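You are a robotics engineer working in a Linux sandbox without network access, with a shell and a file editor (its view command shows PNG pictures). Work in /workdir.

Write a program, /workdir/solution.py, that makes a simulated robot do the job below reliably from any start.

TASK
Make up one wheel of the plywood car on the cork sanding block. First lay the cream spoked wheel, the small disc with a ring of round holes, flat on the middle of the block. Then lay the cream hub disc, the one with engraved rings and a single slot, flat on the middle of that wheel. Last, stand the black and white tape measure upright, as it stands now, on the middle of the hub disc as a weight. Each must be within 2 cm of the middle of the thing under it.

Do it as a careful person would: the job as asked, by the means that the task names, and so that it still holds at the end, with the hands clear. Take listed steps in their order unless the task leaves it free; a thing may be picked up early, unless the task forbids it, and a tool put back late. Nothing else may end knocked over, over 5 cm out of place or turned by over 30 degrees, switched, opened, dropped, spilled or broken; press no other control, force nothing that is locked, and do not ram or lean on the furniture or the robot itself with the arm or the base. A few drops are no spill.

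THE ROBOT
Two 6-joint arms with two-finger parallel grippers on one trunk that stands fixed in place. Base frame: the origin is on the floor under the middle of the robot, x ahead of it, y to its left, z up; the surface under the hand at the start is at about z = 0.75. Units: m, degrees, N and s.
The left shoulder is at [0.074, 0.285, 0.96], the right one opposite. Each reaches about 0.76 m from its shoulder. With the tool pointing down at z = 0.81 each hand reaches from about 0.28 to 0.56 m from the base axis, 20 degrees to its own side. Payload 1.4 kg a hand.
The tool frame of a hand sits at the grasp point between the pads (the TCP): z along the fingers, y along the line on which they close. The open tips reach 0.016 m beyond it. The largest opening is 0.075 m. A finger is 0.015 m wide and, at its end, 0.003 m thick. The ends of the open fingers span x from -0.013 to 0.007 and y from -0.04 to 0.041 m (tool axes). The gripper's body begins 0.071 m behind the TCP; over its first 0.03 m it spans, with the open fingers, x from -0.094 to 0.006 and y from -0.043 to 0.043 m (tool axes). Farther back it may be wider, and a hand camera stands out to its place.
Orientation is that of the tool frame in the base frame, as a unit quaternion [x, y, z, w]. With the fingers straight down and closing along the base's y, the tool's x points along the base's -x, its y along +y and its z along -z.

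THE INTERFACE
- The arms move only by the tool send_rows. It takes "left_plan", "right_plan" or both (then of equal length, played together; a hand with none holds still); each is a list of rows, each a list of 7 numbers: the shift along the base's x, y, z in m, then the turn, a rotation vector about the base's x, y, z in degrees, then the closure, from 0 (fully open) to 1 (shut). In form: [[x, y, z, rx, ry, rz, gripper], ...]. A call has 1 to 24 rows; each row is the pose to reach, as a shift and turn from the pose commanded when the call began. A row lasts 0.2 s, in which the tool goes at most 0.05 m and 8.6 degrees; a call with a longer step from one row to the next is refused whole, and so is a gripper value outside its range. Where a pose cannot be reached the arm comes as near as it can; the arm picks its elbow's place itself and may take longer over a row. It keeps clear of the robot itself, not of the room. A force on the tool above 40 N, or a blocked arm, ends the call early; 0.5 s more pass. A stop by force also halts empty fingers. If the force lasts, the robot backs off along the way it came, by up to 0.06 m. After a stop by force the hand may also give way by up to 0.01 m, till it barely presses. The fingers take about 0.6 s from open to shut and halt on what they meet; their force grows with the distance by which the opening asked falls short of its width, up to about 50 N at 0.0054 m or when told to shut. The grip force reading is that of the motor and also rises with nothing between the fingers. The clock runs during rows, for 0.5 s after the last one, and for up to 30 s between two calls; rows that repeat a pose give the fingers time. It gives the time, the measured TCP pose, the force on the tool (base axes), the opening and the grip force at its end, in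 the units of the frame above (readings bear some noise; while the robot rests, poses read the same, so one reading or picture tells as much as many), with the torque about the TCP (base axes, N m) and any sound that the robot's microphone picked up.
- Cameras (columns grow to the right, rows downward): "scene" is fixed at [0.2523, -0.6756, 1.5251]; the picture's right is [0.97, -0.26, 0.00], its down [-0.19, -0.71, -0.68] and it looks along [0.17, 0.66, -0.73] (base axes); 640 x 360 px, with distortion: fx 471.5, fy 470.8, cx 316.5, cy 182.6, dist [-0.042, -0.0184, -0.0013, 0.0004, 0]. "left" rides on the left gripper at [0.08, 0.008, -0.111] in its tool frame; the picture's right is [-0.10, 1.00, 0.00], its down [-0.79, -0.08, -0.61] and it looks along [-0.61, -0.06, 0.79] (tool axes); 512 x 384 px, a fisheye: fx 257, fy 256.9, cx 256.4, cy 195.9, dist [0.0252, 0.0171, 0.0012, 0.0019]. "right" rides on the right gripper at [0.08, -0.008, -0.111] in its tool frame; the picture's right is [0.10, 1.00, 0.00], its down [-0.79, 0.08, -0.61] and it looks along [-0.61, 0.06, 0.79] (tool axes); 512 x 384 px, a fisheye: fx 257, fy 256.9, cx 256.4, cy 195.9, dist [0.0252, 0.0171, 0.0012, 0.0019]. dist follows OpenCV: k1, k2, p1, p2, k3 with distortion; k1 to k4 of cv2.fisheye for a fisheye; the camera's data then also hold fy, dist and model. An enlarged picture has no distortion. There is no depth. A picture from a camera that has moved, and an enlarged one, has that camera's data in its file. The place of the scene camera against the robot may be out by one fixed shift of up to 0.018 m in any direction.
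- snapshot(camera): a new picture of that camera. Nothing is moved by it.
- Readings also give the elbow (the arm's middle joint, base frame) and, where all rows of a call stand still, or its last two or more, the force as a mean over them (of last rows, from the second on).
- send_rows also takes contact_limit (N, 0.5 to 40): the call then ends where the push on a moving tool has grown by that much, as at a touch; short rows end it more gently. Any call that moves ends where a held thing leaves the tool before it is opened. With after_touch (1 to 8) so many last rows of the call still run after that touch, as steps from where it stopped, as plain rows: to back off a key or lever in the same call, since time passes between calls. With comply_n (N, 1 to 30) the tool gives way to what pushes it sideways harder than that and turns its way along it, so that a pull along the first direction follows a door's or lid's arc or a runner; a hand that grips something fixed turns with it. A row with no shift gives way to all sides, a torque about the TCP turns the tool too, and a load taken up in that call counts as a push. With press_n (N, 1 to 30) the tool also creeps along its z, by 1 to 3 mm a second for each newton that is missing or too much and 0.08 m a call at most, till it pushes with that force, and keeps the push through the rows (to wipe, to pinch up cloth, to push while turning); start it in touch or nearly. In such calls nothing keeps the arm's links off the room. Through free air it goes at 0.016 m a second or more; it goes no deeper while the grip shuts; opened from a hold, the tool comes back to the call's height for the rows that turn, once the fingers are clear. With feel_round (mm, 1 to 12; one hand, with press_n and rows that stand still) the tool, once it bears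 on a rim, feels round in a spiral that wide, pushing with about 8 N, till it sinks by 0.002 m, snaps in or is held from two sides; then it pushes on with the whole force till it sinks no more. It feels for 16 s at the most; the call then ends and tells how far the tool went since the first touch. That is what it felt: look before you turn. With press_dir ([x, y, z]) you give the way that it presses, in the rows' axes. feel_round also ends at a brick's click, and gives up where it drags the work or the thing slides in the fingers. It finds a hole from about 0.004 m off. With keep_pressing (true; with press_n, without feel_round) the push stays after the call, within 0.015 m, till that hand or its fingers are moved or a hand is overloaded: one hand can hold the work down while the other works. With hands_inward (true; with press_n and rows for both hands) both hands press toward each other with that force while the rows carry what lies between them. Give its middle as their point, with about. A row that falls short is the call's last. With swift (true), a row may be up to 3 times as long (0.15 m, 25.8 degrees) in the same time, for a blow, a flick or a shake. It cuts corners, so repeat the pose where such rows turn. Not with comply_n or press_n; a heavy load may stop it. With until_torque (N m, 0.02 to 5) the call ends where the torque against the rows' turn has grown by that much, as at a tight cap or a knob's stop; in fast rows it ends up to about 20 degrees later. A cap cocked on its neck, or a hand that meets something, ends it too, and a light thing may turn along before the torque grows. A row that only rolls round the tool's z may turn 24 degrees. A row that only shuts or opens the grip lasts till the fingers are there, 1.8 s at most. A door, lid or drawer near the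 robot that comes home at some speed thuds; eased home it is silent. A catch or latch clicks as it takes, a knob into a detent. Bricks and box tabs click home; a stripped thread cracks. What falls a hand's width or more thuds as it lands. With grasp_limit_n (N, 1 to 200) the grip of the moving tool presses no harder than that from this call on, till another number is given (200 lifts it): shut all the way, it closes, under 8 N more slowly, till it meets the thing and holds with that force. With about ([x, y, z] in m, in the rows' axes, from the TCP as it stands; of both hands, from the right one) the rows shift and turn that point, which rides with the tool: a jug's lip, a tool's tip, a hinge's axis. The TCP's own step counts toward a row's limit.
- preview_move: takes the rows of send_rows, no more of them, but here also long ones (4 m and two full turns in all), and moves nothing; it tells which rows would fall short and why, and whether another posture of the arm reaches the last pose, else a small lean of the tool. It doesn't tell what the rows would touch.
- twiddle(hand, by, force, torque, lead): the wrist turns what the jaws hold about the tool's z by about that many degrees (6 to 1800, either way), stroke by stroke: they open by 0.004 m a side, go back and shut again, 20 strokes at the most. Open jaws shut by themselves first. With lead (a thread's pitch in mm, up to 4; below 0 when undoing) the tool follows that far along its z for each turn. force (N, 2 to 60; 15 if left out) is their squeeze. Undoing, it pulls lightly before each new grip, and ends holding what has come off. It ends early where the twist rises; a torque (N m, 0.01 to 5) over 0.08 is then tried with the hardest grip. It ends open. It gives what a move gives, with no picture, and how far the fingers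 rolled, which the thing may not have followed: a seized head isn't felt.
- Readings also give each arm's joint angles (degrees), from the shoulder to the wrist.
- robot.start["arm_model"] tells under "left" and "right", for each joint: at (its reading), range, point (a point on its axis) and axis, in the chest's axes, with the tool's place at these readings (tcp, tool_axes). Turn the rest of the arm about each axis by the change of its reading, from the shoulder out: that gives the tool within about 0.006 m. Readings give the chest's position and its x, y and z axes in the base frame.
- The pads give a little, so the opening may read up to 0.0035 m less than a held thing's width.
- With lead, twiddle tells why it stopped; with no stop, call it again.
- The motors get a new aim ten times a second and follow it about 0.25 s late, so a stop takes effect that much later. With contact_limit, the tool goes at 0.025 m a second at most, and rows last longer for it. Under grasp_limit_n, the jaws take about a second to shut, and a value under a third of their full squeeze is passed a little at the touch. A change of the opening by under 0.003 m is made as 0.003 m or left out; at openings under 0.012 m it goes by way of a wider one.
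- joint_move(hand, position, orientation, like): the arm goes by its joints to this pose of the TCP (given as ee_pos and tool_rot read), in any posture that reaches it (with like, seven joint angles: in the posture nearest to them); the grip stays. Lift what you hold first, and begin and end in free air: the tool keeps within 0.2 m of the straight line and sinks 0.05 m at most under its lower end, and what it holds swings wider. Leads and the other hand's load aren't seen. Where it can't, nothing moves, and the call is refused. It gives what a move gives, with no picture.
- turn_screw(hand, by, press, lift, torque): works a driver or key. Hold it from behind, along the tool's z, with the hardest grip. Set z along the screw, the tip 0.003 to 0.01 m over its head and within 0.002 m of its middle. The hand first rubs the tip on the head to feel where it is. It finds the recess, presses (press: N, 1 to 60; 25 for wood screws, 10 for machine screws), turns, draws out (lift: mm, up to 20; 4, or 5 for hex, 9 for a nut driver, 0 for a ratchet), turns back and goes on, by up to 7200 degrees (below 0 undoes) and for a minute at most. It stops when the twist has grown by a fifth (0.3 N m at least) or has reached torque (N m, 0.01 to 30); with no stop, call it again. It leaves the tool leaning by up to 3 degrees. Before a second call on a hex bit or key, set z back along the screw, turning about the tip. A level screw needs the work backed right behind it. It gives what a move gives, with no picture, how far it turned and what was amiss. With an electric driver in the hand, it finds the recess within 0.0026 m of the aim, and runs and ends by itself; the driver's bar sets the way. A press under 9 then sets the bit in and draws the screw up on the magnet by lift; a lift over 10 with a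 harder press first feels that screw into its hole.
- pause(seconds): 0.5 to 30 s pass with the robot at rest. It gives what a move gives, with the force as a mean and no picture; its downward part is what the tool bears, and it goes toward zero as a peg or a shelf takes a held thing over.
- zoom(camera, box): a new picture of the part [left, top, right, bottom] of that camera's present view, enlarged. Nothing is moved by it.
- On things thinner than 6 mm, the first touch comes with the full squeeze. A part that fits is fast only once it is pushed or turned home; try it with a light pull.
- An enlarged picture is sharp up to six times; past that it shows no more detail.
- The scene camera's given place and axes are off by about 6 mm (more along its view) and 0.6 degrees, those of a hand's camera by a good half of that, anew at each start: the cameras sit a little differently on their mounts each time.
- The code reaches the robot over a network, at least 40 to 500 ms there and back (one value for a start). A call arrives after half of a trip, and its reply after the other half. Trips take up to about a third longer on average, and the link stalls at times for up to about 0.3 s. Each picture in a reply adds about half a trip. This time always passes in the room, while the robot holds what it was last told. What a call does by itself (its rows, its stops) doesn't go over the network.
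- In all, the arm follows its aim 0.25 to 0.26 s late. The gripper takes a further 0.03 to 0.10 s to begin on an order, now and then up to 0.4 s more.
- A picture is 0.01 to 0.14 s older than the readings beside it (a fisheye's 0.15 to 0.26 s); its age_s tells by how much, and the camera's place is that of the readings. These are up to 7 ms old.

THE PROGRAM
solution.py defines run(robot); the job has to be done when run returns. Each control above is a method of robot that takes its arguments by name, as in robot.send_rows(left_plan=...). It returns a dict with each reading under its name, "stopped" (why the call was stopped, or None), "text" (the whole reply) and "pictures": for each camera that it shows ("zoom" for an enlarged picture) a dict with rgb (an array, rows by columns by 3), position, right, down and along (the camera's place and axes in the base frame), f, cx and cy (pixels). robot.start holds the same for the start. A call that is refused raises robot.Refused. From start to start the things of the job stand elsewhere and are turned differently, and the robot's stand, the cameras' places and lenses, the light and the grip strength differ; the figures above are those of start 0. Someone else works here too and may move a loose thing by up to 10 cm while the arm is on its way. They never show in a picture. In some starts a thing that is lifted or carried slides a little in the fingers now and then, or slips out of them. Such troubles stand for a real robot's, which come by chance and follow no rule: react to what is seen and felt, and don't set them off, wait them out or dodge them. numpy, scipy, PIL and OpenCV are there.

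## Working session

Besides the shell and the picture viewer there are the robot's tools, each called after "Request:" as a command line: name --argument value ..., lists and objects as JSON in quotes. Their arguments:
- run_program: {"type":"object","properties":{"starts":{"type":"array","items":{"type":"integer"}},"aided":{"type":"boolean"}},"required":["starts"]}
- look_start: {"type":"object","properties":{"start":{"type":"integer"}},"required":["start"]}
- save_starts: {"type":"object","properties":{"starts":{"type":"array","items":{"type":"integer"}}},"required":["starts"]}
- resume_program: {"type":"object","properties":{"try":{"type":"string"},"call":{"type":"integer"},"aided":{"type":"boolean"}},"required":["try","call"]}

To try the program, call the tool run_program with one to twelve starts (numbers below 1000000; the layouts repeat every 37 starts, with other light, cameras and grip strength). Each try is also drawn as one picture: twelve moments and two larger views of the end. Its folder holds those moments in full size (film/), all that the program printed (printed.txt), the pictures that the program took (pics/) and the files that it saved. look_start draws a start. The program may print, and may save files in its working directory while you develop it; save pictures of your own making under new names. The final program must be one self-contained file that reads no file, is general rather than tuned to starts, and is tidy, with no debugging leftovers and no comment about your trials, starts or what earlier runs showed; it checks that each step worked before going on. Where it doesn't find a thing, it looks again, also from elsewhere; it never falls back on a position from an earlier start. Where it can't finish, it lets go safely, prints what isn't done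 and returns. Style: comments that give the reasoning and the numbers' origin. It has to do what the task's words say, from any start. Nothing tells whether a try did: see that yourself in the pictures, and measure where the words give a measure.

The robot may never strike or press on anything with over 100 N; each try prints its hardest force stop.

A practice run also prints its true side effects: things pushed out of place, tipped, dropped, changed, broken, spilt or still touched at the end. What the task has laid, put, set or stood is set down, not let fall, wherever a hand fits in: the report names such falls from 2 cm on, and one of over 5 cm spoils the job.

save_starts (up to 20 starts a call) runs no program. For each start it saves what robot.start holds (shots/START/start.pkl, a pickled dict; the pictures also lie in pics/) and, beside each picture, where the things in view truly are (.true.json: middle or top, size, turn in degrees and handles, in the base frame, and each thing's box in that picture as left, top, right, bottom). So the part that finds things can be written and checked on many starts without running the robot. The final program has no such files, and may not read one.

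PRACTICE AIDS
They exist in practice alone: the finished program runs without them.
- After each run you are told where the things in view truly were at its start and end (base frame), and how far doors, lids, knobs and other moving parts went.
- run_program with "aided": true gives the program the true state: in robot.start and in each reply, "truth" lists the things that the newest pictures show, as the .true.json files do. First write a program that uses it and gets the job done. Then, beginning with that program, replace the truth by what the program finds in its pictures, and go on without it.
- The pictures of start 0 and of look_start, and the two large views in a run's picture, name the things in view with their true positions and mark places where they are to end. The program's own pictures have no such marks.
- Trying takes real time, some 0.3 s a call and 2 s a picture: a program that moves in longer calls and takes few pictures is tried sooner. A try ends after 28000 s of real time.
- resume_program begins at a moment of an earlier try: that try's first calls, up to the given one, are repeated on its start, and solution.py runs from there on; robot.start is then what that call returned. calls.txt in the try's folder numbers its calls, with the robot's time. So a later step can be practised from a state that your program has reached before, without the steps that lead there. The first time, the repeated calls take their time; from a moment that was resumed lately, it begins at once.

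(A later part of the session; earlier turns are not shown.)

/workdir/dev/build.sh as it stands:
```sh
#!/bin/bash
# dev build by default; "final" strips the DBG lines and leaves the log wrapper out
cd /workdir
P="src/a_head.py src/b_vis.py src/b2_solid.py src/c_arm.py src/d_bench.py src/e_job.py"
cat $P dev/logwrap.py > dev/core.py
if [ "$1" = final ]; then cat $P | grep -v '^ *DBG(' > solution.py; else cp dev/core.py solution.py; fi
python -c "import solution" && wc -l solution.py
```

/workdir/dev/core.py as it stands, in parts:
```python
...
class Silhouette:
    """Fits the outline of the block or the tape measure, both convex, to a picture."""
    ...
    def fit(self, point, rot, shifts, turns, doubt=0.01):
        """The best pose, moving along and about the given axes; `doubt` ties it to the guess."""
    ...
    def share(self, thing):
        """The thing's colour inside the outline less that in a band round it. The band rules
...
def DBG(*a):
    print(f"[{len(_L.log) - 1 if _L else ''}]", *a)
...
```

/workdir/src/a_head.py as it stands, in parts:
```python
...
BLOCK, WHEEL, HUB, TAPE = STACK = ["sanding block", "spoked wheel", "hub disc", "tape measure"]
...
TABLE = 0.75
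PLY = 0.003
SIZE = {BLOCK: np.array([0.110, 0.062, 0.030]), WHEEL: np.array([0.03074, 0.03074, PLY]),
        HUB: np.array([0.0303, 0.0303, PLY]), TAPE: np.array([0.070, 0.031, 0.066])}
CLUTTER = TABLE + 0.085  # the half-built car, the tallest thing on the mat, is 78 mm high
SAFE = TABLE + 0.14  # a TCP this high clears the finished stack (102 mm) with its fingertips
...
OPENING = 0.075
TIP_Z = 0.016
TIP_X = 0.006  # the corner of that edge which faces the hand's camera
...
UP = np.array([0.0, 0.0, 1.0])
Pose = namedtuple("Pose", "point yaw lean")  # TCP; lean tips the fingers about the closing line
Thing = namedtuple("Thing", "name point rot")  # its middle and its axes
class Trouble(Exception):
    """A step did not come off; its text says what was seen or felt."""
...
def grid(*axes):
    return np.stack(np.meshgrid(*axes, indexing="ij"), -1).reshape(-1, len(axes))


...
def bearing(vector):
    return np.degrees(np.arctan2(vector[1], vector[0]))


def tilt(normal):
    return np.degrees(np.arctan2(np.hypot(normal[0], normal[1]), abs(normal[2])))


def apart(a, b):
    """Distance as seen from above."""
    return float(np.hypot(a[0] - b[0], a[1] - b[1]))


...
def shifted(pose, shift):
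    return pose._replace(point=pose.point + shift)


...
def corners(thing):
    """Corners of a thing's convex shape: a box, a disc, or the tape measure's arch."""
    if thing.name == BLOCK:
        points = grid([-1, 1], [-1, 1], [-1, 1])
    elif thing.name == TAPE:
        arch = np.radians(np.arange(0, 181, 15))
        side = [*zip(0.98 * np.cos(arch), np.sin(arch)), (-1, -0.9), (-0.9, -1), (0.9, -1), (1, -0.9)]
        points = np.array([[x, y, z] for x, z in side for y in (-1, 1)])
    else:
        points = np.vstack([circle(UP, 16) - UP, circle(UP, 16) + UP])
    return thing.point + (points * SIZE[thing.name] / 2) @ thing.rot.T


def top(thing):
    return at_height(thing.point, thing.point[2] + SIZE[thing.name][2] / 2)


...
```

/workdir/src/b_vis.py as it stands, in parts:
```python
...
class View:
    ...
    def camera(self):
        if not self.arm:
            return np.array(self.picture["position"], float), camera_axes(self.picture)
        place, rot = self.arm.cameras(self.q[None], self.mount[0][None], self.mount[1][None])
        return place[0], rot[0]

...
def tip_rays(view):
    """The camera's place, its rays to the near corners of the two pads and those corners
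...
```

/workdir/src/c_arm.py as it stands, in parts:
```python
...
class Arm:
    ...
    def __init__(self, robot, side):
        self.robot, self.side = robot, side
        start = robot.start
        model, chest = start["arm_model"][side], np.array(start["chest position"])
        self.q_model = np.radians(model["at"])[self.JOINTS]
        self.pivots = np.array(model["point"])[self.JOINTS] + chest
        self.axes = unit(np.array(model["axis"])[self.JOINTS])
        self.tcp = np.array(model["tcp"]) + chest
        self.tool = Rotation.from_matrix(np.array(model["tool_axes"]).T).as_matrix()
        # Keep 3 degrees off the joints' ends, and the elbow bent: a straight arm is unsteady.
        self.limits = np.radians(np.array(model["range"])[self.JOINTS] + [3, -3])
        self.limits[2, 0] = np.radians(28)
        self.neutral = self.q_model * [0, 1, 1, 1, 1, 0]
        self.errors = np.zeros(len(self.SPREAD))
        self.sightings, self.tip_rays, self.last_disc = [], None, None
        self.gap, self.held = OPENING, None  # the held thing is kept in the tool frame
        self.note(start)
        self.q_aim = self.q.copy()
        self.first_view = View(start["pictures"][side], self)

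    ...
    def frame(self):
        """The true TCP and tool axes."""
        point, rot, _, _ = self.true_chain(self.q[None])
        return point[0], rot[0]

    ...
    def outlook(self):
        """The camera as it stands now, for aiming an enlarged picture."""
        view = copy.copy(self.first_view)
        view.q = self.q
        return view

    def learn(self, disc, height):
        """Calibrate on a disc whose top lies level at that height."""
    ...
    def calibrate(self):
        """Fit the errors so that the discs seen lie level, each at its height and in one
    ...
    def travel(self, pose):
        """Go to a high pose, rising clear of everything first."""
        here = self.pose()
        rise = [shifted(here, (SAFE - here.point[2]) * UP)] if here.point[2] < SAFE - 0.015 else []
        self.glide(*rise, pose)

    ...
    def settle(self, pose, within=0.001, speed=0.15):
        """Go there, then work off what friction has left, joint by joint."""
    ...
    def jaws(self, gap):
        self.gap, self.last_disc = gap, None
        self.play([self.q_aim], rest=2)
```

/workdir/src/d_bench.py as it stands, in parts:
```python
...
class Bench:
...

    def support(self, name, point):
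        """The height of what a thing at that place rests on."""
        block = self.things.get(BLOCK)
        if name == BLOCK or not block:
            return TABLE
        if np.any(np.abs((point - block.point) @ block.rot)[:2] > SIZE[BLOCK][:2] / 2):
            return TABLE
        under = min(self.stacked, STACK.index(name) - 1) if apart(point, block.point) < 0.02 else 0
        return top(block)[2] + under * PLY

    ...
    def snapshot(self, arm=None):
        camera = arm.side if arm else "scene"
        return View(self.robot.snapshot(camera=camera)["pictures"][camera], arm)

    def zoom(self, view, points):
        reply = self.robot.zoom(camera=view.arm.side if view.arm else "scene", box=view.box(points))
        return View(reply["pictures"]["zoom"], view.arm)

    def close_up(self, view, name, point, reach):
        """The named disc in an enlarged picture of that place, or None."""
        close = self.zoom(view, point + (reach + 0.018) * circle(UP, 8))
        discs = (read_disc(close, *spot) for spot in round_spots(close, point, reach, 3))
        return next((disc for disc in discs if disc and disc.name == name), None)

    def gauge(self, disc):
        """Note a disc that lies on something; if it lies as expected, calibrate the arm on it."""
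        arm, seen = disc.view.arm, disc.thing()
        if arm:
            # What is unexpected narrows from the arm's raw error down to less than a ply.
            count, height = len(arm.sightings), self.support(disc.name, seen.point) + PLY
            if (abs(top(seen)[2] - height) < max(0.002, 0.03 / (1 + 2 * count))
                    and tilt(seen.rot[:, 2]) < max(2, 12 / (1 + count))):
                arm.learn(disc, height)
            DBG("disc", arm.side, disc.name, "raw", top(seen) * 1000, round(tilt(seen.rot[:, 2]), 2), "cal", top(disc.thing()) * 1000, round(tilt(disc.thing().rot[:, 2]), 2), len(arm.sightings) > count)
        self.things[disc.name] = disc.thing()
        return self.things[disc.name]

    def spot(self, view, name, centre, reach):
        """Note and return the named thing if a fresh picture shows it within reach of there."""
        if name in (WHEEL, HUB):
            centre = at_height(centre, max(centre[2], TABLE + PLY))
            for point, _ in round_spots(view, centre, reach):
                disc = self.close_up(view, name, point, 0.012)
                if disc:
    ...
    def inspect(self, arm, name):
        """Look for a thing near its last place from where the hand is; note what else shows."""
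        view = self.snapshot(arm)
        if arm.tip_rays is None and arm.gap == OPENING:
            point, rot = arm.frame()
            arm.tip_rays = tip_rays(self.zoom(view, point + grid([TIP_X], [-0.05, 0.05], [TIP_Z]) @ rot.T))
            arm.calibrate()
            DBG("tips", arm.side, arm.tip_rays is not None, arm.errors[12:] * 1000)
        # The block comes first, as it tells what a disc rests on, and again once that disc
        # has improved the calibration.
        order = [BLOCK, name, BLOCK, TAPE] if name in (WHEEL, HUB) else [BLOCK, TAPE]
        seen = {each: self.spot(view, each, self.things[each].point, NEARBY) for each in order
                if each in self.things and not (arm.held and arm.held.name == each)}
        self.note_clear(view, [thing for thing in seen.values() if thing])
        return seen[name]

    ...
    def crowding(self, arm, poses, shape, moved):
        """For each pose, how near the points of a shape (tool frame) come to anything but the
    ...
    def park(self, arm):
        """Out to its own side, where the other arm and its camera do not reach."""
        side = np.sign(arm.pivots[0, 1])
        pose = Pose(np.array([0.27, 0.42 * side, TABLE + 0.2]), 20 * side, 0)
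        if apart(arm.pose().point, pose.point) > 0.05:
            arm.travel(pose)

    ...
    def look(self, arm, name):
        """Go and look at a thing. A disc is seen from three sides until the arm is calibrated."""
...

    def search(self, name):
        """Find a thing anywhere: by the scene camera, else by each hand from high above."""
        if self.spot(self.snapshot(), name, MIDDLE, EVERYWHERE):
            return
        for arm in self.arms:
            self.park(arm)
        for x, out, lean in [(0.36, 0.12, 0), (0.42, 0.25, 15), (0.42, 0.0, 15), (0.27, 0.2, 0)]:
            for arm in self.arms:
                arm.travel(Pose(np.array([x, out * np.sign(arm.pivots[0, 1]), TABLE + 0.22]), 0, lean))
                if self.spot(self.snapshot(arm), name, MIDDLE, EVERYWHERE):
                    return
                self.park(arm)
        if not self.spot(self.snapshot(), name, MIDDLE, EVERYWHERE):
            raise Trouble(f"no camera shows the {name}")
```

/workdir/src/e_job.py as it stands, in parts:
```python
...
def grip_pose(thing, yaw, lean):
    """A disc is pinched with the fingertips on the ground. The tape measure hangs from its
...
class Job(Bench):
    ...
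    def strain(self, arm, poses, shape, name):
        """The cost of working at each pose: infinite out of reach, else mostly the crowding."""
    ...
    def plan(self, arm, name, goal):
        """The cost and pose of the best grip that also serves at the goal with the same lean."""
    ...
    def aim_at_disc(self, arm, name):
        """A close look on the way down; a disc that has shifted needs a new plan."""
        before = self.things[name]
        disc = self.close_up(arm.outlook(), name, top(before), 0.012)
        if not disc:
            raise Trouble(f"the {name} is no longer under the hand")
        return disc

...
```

```bash
cd /workdir && cat src/e_job.py
```

```text
# ---------------------------------------------------------------------------- the job

LEANS = np.arange(0, 36, 5)  # beyond that the hand's camera comes down to the block's height
YAWS = np.arange(-130, 131, 10)
# The jaws open 7 mm a side round a disc and 13 mm round the tape measure, to fit in by neighbours.
GAP = {WHEEL: 0.044, HUB: 0.044, TAPE: 0.058}
# Half of the task's 20 mm on the block; the tape measure needs its middle well over both discs.
WITHIN = {WHEEL: 0.010, HUB: 0.006, TAPE: 0.009}


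def grip_pose(thing, yaw, lean):
    """A disc is pinched with the fingertips on the ground. The tape measure hangs from its
    upper half, which also keeps the fingertips higher than the block."""
    if thing.name == TAPE:
        return Pose(thing.point + 0.017 * UP, yaw, lean)
    # Of a leaning fingertip only the corner is as low as the rim, so that must meet its middle.
    back = np.interp(lean, [0, 10, 25, 35], [0.005, 0.0035, 0.0015, 0.0008])
    corner = thing.point - PLY / 2 * UP - back * heading(yaw)
    return Pose(corner - tool_axes(yaw, lean) @ [TIP_X, 0, TIP_Z], yaw, lean)


def in_tool(thing, point, rot):
    return Thing(thing.name, (thing.point - point) @ rot, rot.T @ thing.rot)


def in_room(thing, point, rot):
    return Thing(thing.name, point + rot @ thing.point, rot @ thing.rot)


def put_pose(held, goal, yaw, lean):
    """The held thing's middle over the goal, with its lowest point or a fingertip's at that height."""
    rot = tool_axes(yaw, lean)
    lowest = (np.vstack([corners(held), [TIP_X, 0, TIP_Z]]) @ rot[2]).min()
    return Pose(goal - at_height(rot @ held.point, lowest), yaw, lean)


def turn_cost(name, turn):
    """The tape measure is to stand as it stood, so it is turned as little as the reach allows."""
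    turn = np.abs(turn)
    return turn / 15 + np.maximum(turn - 25, 0) / 2 if name == TAPE else turn / 100


class Job(Bench):
    """The three moves, each of them looked at afterwards and made again if it did not hold."""

    # -- planning

    def strain(self, arm, poses, shape, name):
        """The cost of working at each pose: infinite out of reach, else mostly the crowding."""
        # 8 mm to spare, for what a closer look will correct; and the lift must be in reach too.
        farther = [shifted(pose, 0.008 * unit(at_height(pose.point - arm.pivots[0], 0)) + rise * UP)
                   for rise in (0, 0.06) for pose in poses]
        q, reached = arm.joints_for(farther)
        cost = (self.crowding(arm, poses, shape, name) + np.array([pose.lean for pose in poses]) / 15
                + np.abs(q[:len(poses), -1]) / 3)
        return np.where(reached.reshape(2, -1).all(0), cost, np.inf)

    def plan(self, arm, name, goal):
        """The cost and pose of the best grip that also serves at the goal with the same lean."""
        thing, shape = self.things[name], gripper_points(GAP[name])
        yaws = YAWS if name != TAPE else (bearing(thing.rot[:, 0]) + 90) % 180 + np.array([-270, -90, 90])
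        there = thing._replace(point=goal + SIZE[name][2] / 2 * UP)
        picks = [grip_pose(thing, yaw, lean) for lean in LEANS for yaw in yaws]
        puts = [grip_pose(there, yaw, lean) for lean in LEANS for yaw in YAWS]
        onward = (self.strain(arm, puts, shape, name).reshape(len(LEANS), 1, -1)
                  + turn_cost(name, yaws[:, None] - YAWS)).min(2)
        cost = self.strain(arm, picks, shape, name) + onward.ravel()
        cost[[abs(pose.yaw) > YAWS.max() for pose in picks]] = np.inf
        return cost.min(), picks[cost.argmin()]

    def plan_put(self, arm, grip, goal):
        name = arm.held.name
        poses = [put_pose(arm.held, goal, yaw, grip.lean) for yaw in grip.yaw + np.arange(-150, 151, 5)
                 if abs(yaw) <= YAWS.max()]
        cost = (self.strain(arm, poses, gripper_points(GAP[name]), name)
                + turn_cost(name, np.array([pose.yaw for pose in poses]) - grip.yaw))
        if np.isinf(cost.min()):
            raise Trouble(f"the {arm.side} arm cannot reach the {name}'s place with this grip")
        return poses[cost.argmin()]

    # -- taking hold

    def aim_at_disc(self, arm, name):
        """A close look on the way down; a disc that has shifted needs a new plan."""
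        before = self.things[name]
        disc = self.close_up(arm.outlook(), name, top(before), 0.012)
        if not disc:
            raise Trouble(f"the {name} is no longer under the hand")
        return disc

    def pinch(self, arm, name, grip):
        """Both fingertips down beside a disc, then shut."""
        arm.glide(shifted(grip, 0.035 * UP), speed=0.1)
        thing = self.gauge(self.aim_at_disc(arm, name))
        grip, drift = grip_pose(thing, grip.yaw, grip.lean), np.zeros(3)
        for _ in range(3):
            aim = shifted(grip, -drift)
            arm.settle(shifted(aim, 0.008 * UP), speed=0.05)
            arm.glide(aim, speed=0.015)
            arm.sink(0.007)  # through the joints' friction, to rest on the tips with a few N
            seen = self.aim_at_disc(arm, name).thing()
            now = arm.pose()
            miss = now.point - grip_pose(seen, now.yaw, now.lean).point
            along, across = miss @ heading(grip.yaw), miss @ heading(grip.yaw + 90)
            DBG("  touch miss along, across, up", np.array([along, across, miss[2]]) * 1000, "tool", in_tool(seen, *arm.frame()).point * 1000, "roll", round(np.degrees(seen.rot[:, 2] @ arm.frame()[1][:, 1]), 2), "F", arm.reply[arm.side + "_ft_force"])
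            if abs(along) < 0.0025 and abs(across) < 0.004 and miss[2] < 0.002:
                break
            drift += at_height(miss, np.clip(miss[2], 0, 0.003))
        arm.jaws(0)
        return grip, seen

    def clasp(self, arm, grip):
        """Down on both sides of the tape measure, then shut."""
        for rise in (0.045, 0.0):  # the fingertips above its top, then at its middle
            arm.settle(shifted(grip, rise * UP), 0.002, speed=0.08)
            seen = self.inspect(arm, TAPE)
            if not seen or apart(seen.point, grip.point) > 0.012:
                raise Trouble("the tape measure is no longer under the hand")
            if rise:
                turn = (bearing(seen.rot[:, 0]) - grip.yaw + 90) % 180 - 90
                grip = grip_pose(seen, grip.yaw + turn, grip.lean)
                arm.settle(shifted(grip, rise * UP), 0.002)
                thing = seen
        arm.jaws(0)
        return grip, thing

    def take(self, arm, name, grip):
        arm.gap = GAP[name]
        arm.travel(grip._replace(point=at_height(grip.point, SAFE)))
        grip, thing = self.clasp(arm, grip) if name == TAPE else self.pinch(arm, name, grip)
        DBG("  width", arm.width)
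        if abs(arm.width - SIZE[name][1]) > 0.004:  # the pads give by up to 3.5 mm
            raise Trouble(f"the jaws shut to {1000 * arm.width:.0f} mm on the {name}")
        held = in_tool(thing, *arm.frame())
        arm.held = held._replace(point=held.point * [1, 0, 1])  # the jaws have centred it
        return grip

    def check_hold(self, arm):
        """See how the thing sits in the fingers now."""
        name = arm.held.name
        point, rot = arm.frame()
        guess = in_room(arm.held, point, rot)
        if abs(arm.width - SIZE[name][1]) > 0.006:
            raise Trouble(f"the {name} has slipped out of the fingers")
        if name == TAPE:
            view = self.zoom(arm.outlook(), guess.point + 1.3 * (corners(guess) - guess.point))
            outline = Silhouette(view, TAPE, guess.point, 0.03)
            seen = outline.fit(guess.point, guess.rot, [rot[:, 0], rot[:, 2]], [rot[:, 1]], doubt=0.3)
            h = in_tool(seen, point, rot)
            DBG("  held tape", h.point * 1000, "was", arm.held.point * 1000, "pitch", Rotation.from_matrix(h.rot @ arm.held.rot.T).as_rotvec(degrees=True), round(outline.share(seen), 2))
            return
        disc = self.close_up(arm.outlook(), name, top(guess), 0.012)
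        DBG("  held", disc and in_tool(disc.thing(), point, rot).point * 1000, "was", arm.held.point * 1000, disc and round(tilt(disc.thing().rot[:, 2]), 1), arm.width)
        if disc:
            arm.held = in_tool(disc.thing(), point, rot)

    # -- carrying and setting down

    def carry(self, arm, put):
        """To a pose beside and over the place, from where the held thing does not hide it.
        The lowest way that is clear is taken, so that a slip is a short fall."""
        here, name = arm.pose(), arm.held.name
        shape = np.vstack([gripper_points(arm.width), corners(arm.held)])
        across = heading(put.yaw + 90)
        side = np.sign((here.point - put.point) @ across) or 1
        routes, costs = [], []
        for rise in (0.016, 0.035, 0.065):  # the last clears the car from the block's height
            for way in (side, -side):
                end = shifted(put, 0.055 * way * across + rise * UP)
                start = here._replace(point=at_height(here.point, max(end.point[2], here.point[2])))
                path = between(start, end, np.linspace(0, 1, 12))
                routes.append((start, end))
                costs.append(self.crowding(arm, path, shape, name).max() + 60 * rise + (way != side)
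                             + 100 * (not arm.joints_for([end])[1][0]))
        DBG("  routes", np.array(costs))
        start, end = routes[np.argmin(costs)]
        arm.glide(start, speed=0.06)
        self.check_hold(arm)
        arm.glide(end, speed=0.12)

    def release(self, arm, put):
        name = arm.held.name
        if name == TAPE:
            arm.glide(put, speed=0.015)
            arm.sink(0.003)  # till the hub bears its weight
        else:
            arm.glide(shifted(put, 0.001 * UP), speed=0.015)  # pressed on, opening tips would drag the wheel
        DBG("  release miss", (arm.pose().point - put.point) * 1000, "F", arm.reply[arm.side + "_ft_force"])
        self.things[name] = in_room(arm.held, *arm.frame())
        arm.held = None
        arm.jaws(SIZE[name][1] + 0.008)
        if name == TAPE:
            arm.jaws(GAP[TAPE])
        arm.glide(shifted(put, (0.045 if name == TAPE else 0.025) * UP), speed=0.05)
        arm.gap = OPENING

    def deliver(self, arm, grip, base):
        """Set the held thing on the middle of its base, wherever that is by then."""
        for _ in range(4):
            goal = top(self.things[base])
            put = self.plan_put(arm, grip, goal)
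            DBG(" put", put.point * 1000, put.yaw, put.lean)
            self.carry(arm, put)
            seen = self.inspect(arm, base) or self.spot(self.snapshot(), base, MIDDLE, EVERYWHERE)
            if not seen:
                raise Trouble(f"the {base} is no longer where it was")
            if apart(seen.point, goal) > 0.02:
                continue
            self.check_hold(arm)
            put = put_pose(arm.held, top(seen), put.yaw, put.lean)
            arm.glide(put._replace(point=at_height(put.point, arm.pose().point[2])), speed=0.08)
            arm.settle(shifted(put, 0.008 * UP), 0.0012, speed=0.05)
            self.release(arm, put)
            return seen
        raise Trouble(f"the {base} keeps being moved")

    # -- the steps

    def stack(self, name, base):
        for each in (BLOCK, base, name):
            if each not in self.things:
                self.search(each)
        costs = [self.plan(arm, name, top(self.things[base]))[0] - 2 * bool(arm.sightings) for arm in self.arms]
        DBG("STEP", name, "arm costs", np.array(costs), "t", self.arms[0].reply["time_s"])
        arm = self.arms[int(np.argmin(costs))]
        self.park(self.arms[1 - self.arms.index(arm)])
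        self.look(arm, base)
        self.look(arm, name)
        cost, grip = self.plan(arm, name, top(self.things[base]))
        DBG(" grip", arm.side, round(cost, 1), grip.point * 1000, grip.yaw, grip.lean)
        if np.isinf(cost):
            raise Trouble(f"the {name} is out of reach")
        under = self.deliver(arm, self.take(arm, name, grip), base)
        self.stacked += 1
        thing = self.look(arm, name)
        under = self.things[BLOCK] if base == BLOCK else under
        DBG(" placed", name, (thing.point - top(under)) * 1000)
        if apart(thing.point, under.point) > WITHIN[name]:
            self.stacked -= 1
            raise Trouble(f"the {name} is off the middle of the {base}")

    def recover(self):
        for arm in self.arms:
            if arm.gap < OPENING:
                arm.held = None
                arm.jaws(0.044)
                here = arm.pose()
                arm.travel(here._replace(point=at_height(here.point, SAFE)))
                arm.gap = OPENING

    def do(self):
        scene = self.snapshot()
        for name in STACK:
            self.spot(scene, name, MIDDLE, EVERYWHERE)
        for _ in range(9):
            if self.stacked == 3:
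                break
            try:
                self.stack(STACK[self.stacked + 1], STACK[self.stacked])
            except Trouble as trouble:
                print("Trouble:", trouble)
                self.recover()
        for arm in self.arms:
            self.park(arm)
        print("done" if self.stacked == 3 else "not done")


def run(robot):
    Job(robot).do()
```

```bash
cd /workdir && cp -r src src_v1 && python - <<'EOF'
import re
def sub(path, old, new):
    s = open(path).read()
    assert s.count(old) == 1, (path, old, s.count(old))
    open(path, "w").write(s.replace(old, new))

sub("src/a_head.py", "TAPE: np.array([0.070, 0.031, 0.066])}", "TAPE: np.array([0.069, 0.033, 0.0676])}")
sub("src/a_head.py", """        side = [*zip(0.98 * np.cos(arch), np.sin(arch)), (-1, -0.9), (-0.9, -1), (0.9, -1), (1, -0.9)]
        points = np.array([[x, y, z] for x, z in side for y in (-1, 1)])
""", """        side = [*zip(np.cos(arch), np.sin(arch)), (-1, -0.9), (-0.9, -1), (0.9, -1), (1, -0.9)]
        points = np.array([[x * size, y, z * size] for x, z in side  # its edges have a 3 mm bevel
                           for y, size in [(-1, 0.906), (-0.8, 1), (0.8, 1), (1, 0.906)]])
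""")

# bench
sub("src/d_bench.py", """        arm, seen = disc.view.arm, disc.thing()
        if arm:
            # What is unexpected narrows from the arm's raw error down to less than a ply.
            count, height = len(arm.sightings), self.support(disc.name, seen.point) + PLY
            if (abs(top(seen)[2] - height) < max(0.002, 0.03 / (1 + 2 * count))
                    and tilt(seen.rot[:, 2]) < max(2, 12 / (1 + count))):
                arm.learn(disc, height)
""", """        arm, seen = disc.view.arm, disc.thing()
        height = self.support(disc.name, seen.point) + PLY
        if height > TABLE + SIZE[BLOCK][2] + 1.5 * PLY:
            # The wheel shows past the hub that lies on it and so falsifies the outline's size
            # and tilt. Only the direction holds; the height is known.
            eye = disc.view.camera()[0]
            point = eye + (top(seen) - eye) * (height - eye[2]) / (top(seen)[2] - eye[2])
            self.things[disc.name] = Thing(disc.name, point - PLY / 2 * UP, np.eye(3))
            DBG("disc on disc", top(seen) * 1000, round(tilt(seen.rot[:, 2]), 2), point * 1000)
            return self.things[disc.name]
        if arm:
            # What is unexpected narrows from the arm's raw error down to less than a ply.
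            count = len(arm.sightings)
            if (abs(top(seen)[2] - height) < max(0.002, 0.03 / (1 + 2 * count))
                    and tilt(seen.rot[:, 2]) < max(2, 12 / (1 + count))):
                arm.learn(disc, height)
""")
sub("src/d_bench.py", """        if arm.tip_rays is None and arm.gap == OPENING:
            point, rot = arm.frame()
            arm.tip_rays = tip_rays(self.zoom(view, point + grid([TIP_X], [-0.05, 0.05], [TIP_Z]) @ rot.T))
            arm.calibrate()
            DBG("tips", arm.side, arm.tip_rays is not None, arm.errors[12:] * 1000)
""", "")
sub("src/d_bench.py", """    def search(self, name):
""", """    def get_ready(self, arm):
        \"\"\"Calibrate an arm: on its fingertips against bare mat, then on the nearer disc.\"\"\"
        self.park(self.other(arm))
        for out in (0.3, 0.2, 0.1, 0.4):
            if arm.tip_rays is None:
                arm.travel(Pose(np.array([0.27, out * np.sign(arm.pivots[0, 1]), SAFE]), 0, 0))
                point, rot = arm.frame()
                tips = point + grid([TIP_X], [-0.05, 0.05], [TIP_Z]) @ rot.T
                arm.tip_rays = tip_rays(self.zoom(arm.outlook(), tips))
                arm.calibrate()
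                DBG("tips", arm.side, arm.tip_rays is not None, arm.errors[12:] * 1000)
        self.look(arm, min((WHEEL, HUB), key=lambda name: apart(self.things[name].point, arm.pivots[0])))
        arm.ready = True

    def search(self, name):
""")
sub("src/d_bench.py", """    def support(self, name, point):
""", """    def other(self, arm):
        return self.arms[1 - self.arms.index(arm)]

    def support(self, name, point):
""")
sub("src/c_arm.py", "self.sightings, self.tip_rays, self.last_disc = [], None, None", "self.sightings, self.tip_rays, self.last_disc, self.ready = [], None, None, False")

# job
sub("src/e_job.py", """        for each in (BLOCK, base, name):
            if each not in self.things:
                self.search(each)
        costs = [self.plan(arm, name, top(self.things[base]))[0] - 2 * bool(arm.sightings) for arm in self.arms]
        DBG("STEP", name, "arm costs", np.array(costs), "t", self.arms[0].reply["time_s"])
        arm = self.arms[int(np.argmin(costs))]
        self.park(self.arms[1 - self.arms.index(arm)])
""", """        for each in (BLOCK, base, name, HUB):
            if each not in self.things:
                self.search(each)
        for arm in self.arms[::-1]:
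            if not arm.ready:
                self.get_ready(arm)
        costs = [self.plan(arm, name, top(self.things[base]))[0] for arm in self.arms]
        DBG("STEP", name, "arm costs", np.array(costs), "t", max(arm.reply["time_s"] for arm in self.arms))
        arm = self.arms[int(np.argmin(costs))]
        self.park(self.other(arm))
""")
sub("src/e_job.py", """        before = self.things[name]
        disc = self.close_up(arm.outlook(), name, top(before), 0.012)
        if not disc:
            raise Trouble(f"the {name} is no longer under the hand")
        return disc
""", """        before = self.things[name]
        disc = self.close_up(arm.outlook(), name, top(before), 0.012)
        if not disc:
            seen = self.inspect(arm, name)
            if seen and apart(seen.point, before.point) > 0.012:
                raise Trouble(f"the {name} is no longer under the hand")
            DBG("  blind")
        return disc
""")
sub("src/e_job.py", """        thing = self.gauge(self.aim_at_disc(arm, name))
        grip, drift = grip_pose(thing, grip.yaw, grip.lean), np.zeros(3)
""", """        disc = self.aim_at_disc(arm, name)
        seen = self.gauge(disc) if disc else self.things[name]
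        grip, drift = grip_pose(seen, grip.yaw, grip.lean), np.zeros(3)
""")
sub("src/e_job.py", """            seen = self.aim_at_disc(arm, name).thing()
""", """            disc = self.aim_at_disc(arm, name)
            seen = disc.thing() if disc else seen
""")
sub("src/e_job.py", """        cost = self.strain(arm, picks, shape, name) + onward.ravel()
""", """        cost = self.strain(arm, picks, shape, name) + onward.ravel()
        if name != TAPE:
            cost += np.minimum(self.crowding(arm, picks, SIGHT_LINE, name) / 4, 5)
""")
sub("src/e_job.py", """# Half of the task's 20 mm""", """# From the near rim of a disc between the fingertips toward the hand's camera (tool frame).
SIGHT_LINE = np.linspace([0.022, 0, 0.008], [0.05, 0, -0.05], 8)
# Half of the task's 20 mm""")
sub("src/e_job.py", """        for rise in (0.045, 0.0):  # the fingertips above its top, then at its middle
            arm.settle(shifted(grip, rise * UP), 0.002, speed=0.08)
            seen = self.inspect(arm, TAPE)
            if not seen or apart(seen.point, grip.point) > 0.012:
                raise Trouble("the tape measure is no longer under the hand")
            if rise:
                turn = (bearing(seen.rot[:, 0]) - grip.yaw + 90) % 180 - 90
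                grip = grip_pose(seen, grip.yaw + turn, grip.lean)
                arm.settle(shifted(grip, rise * UP), 0.002)
                thing = seen
        arm.jaws(0)
        return grip, thing
""", """        for rise in (0.045, 0.0):  # the fingertips above its top, then at its middle
            arm.settle(shifted(grip, rise * UP), 0.002, speed=0.08)
            before = self.things[TAPE]
            outline = Silhouette(self.snapshot(arm), TAPE, before.point, 0.02, level=False)
            seen = outline.fit(before.point, before.rot, np.eye(3)[:2], [UP])
            DBG("  clasp", seen.point * 1000, round(bearing(seen.rot[:, 0]), 1), round(outline.share(seen), 2))
            if outline.share(seen) < 0.3 or apart(seen.point, grip.point) > 0.012:
                raise Trouble("the tape measure is no longer under the hand")
            if rise:
                turn = (bearing(seen.rot[:, 0]) - grip.yaw + 90) % 180 - 90
                grip, self.things[TAPE] = grip_pose(seen, grip.yaw + turn, grip.lean), seen
                arm.settle(shifted(grip, rise * UP), 0.002)
        arm.jaws(0)
        return grip, seen
""")
sub("src/e_job.py", """            view = self.zoom(arm.outlook(), guess.point + 1.3 * (corners(guess) - guess.point))
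            outline = Silhouette(view, TAPE, guess.point, 0.03)
""", """            outline = Silhouette(self.snapshot(arm), TAPE, guess.point, 0.02, level=False)
""")
EOF
bash dev/build.sh
```

```text
1216 solution.py
```

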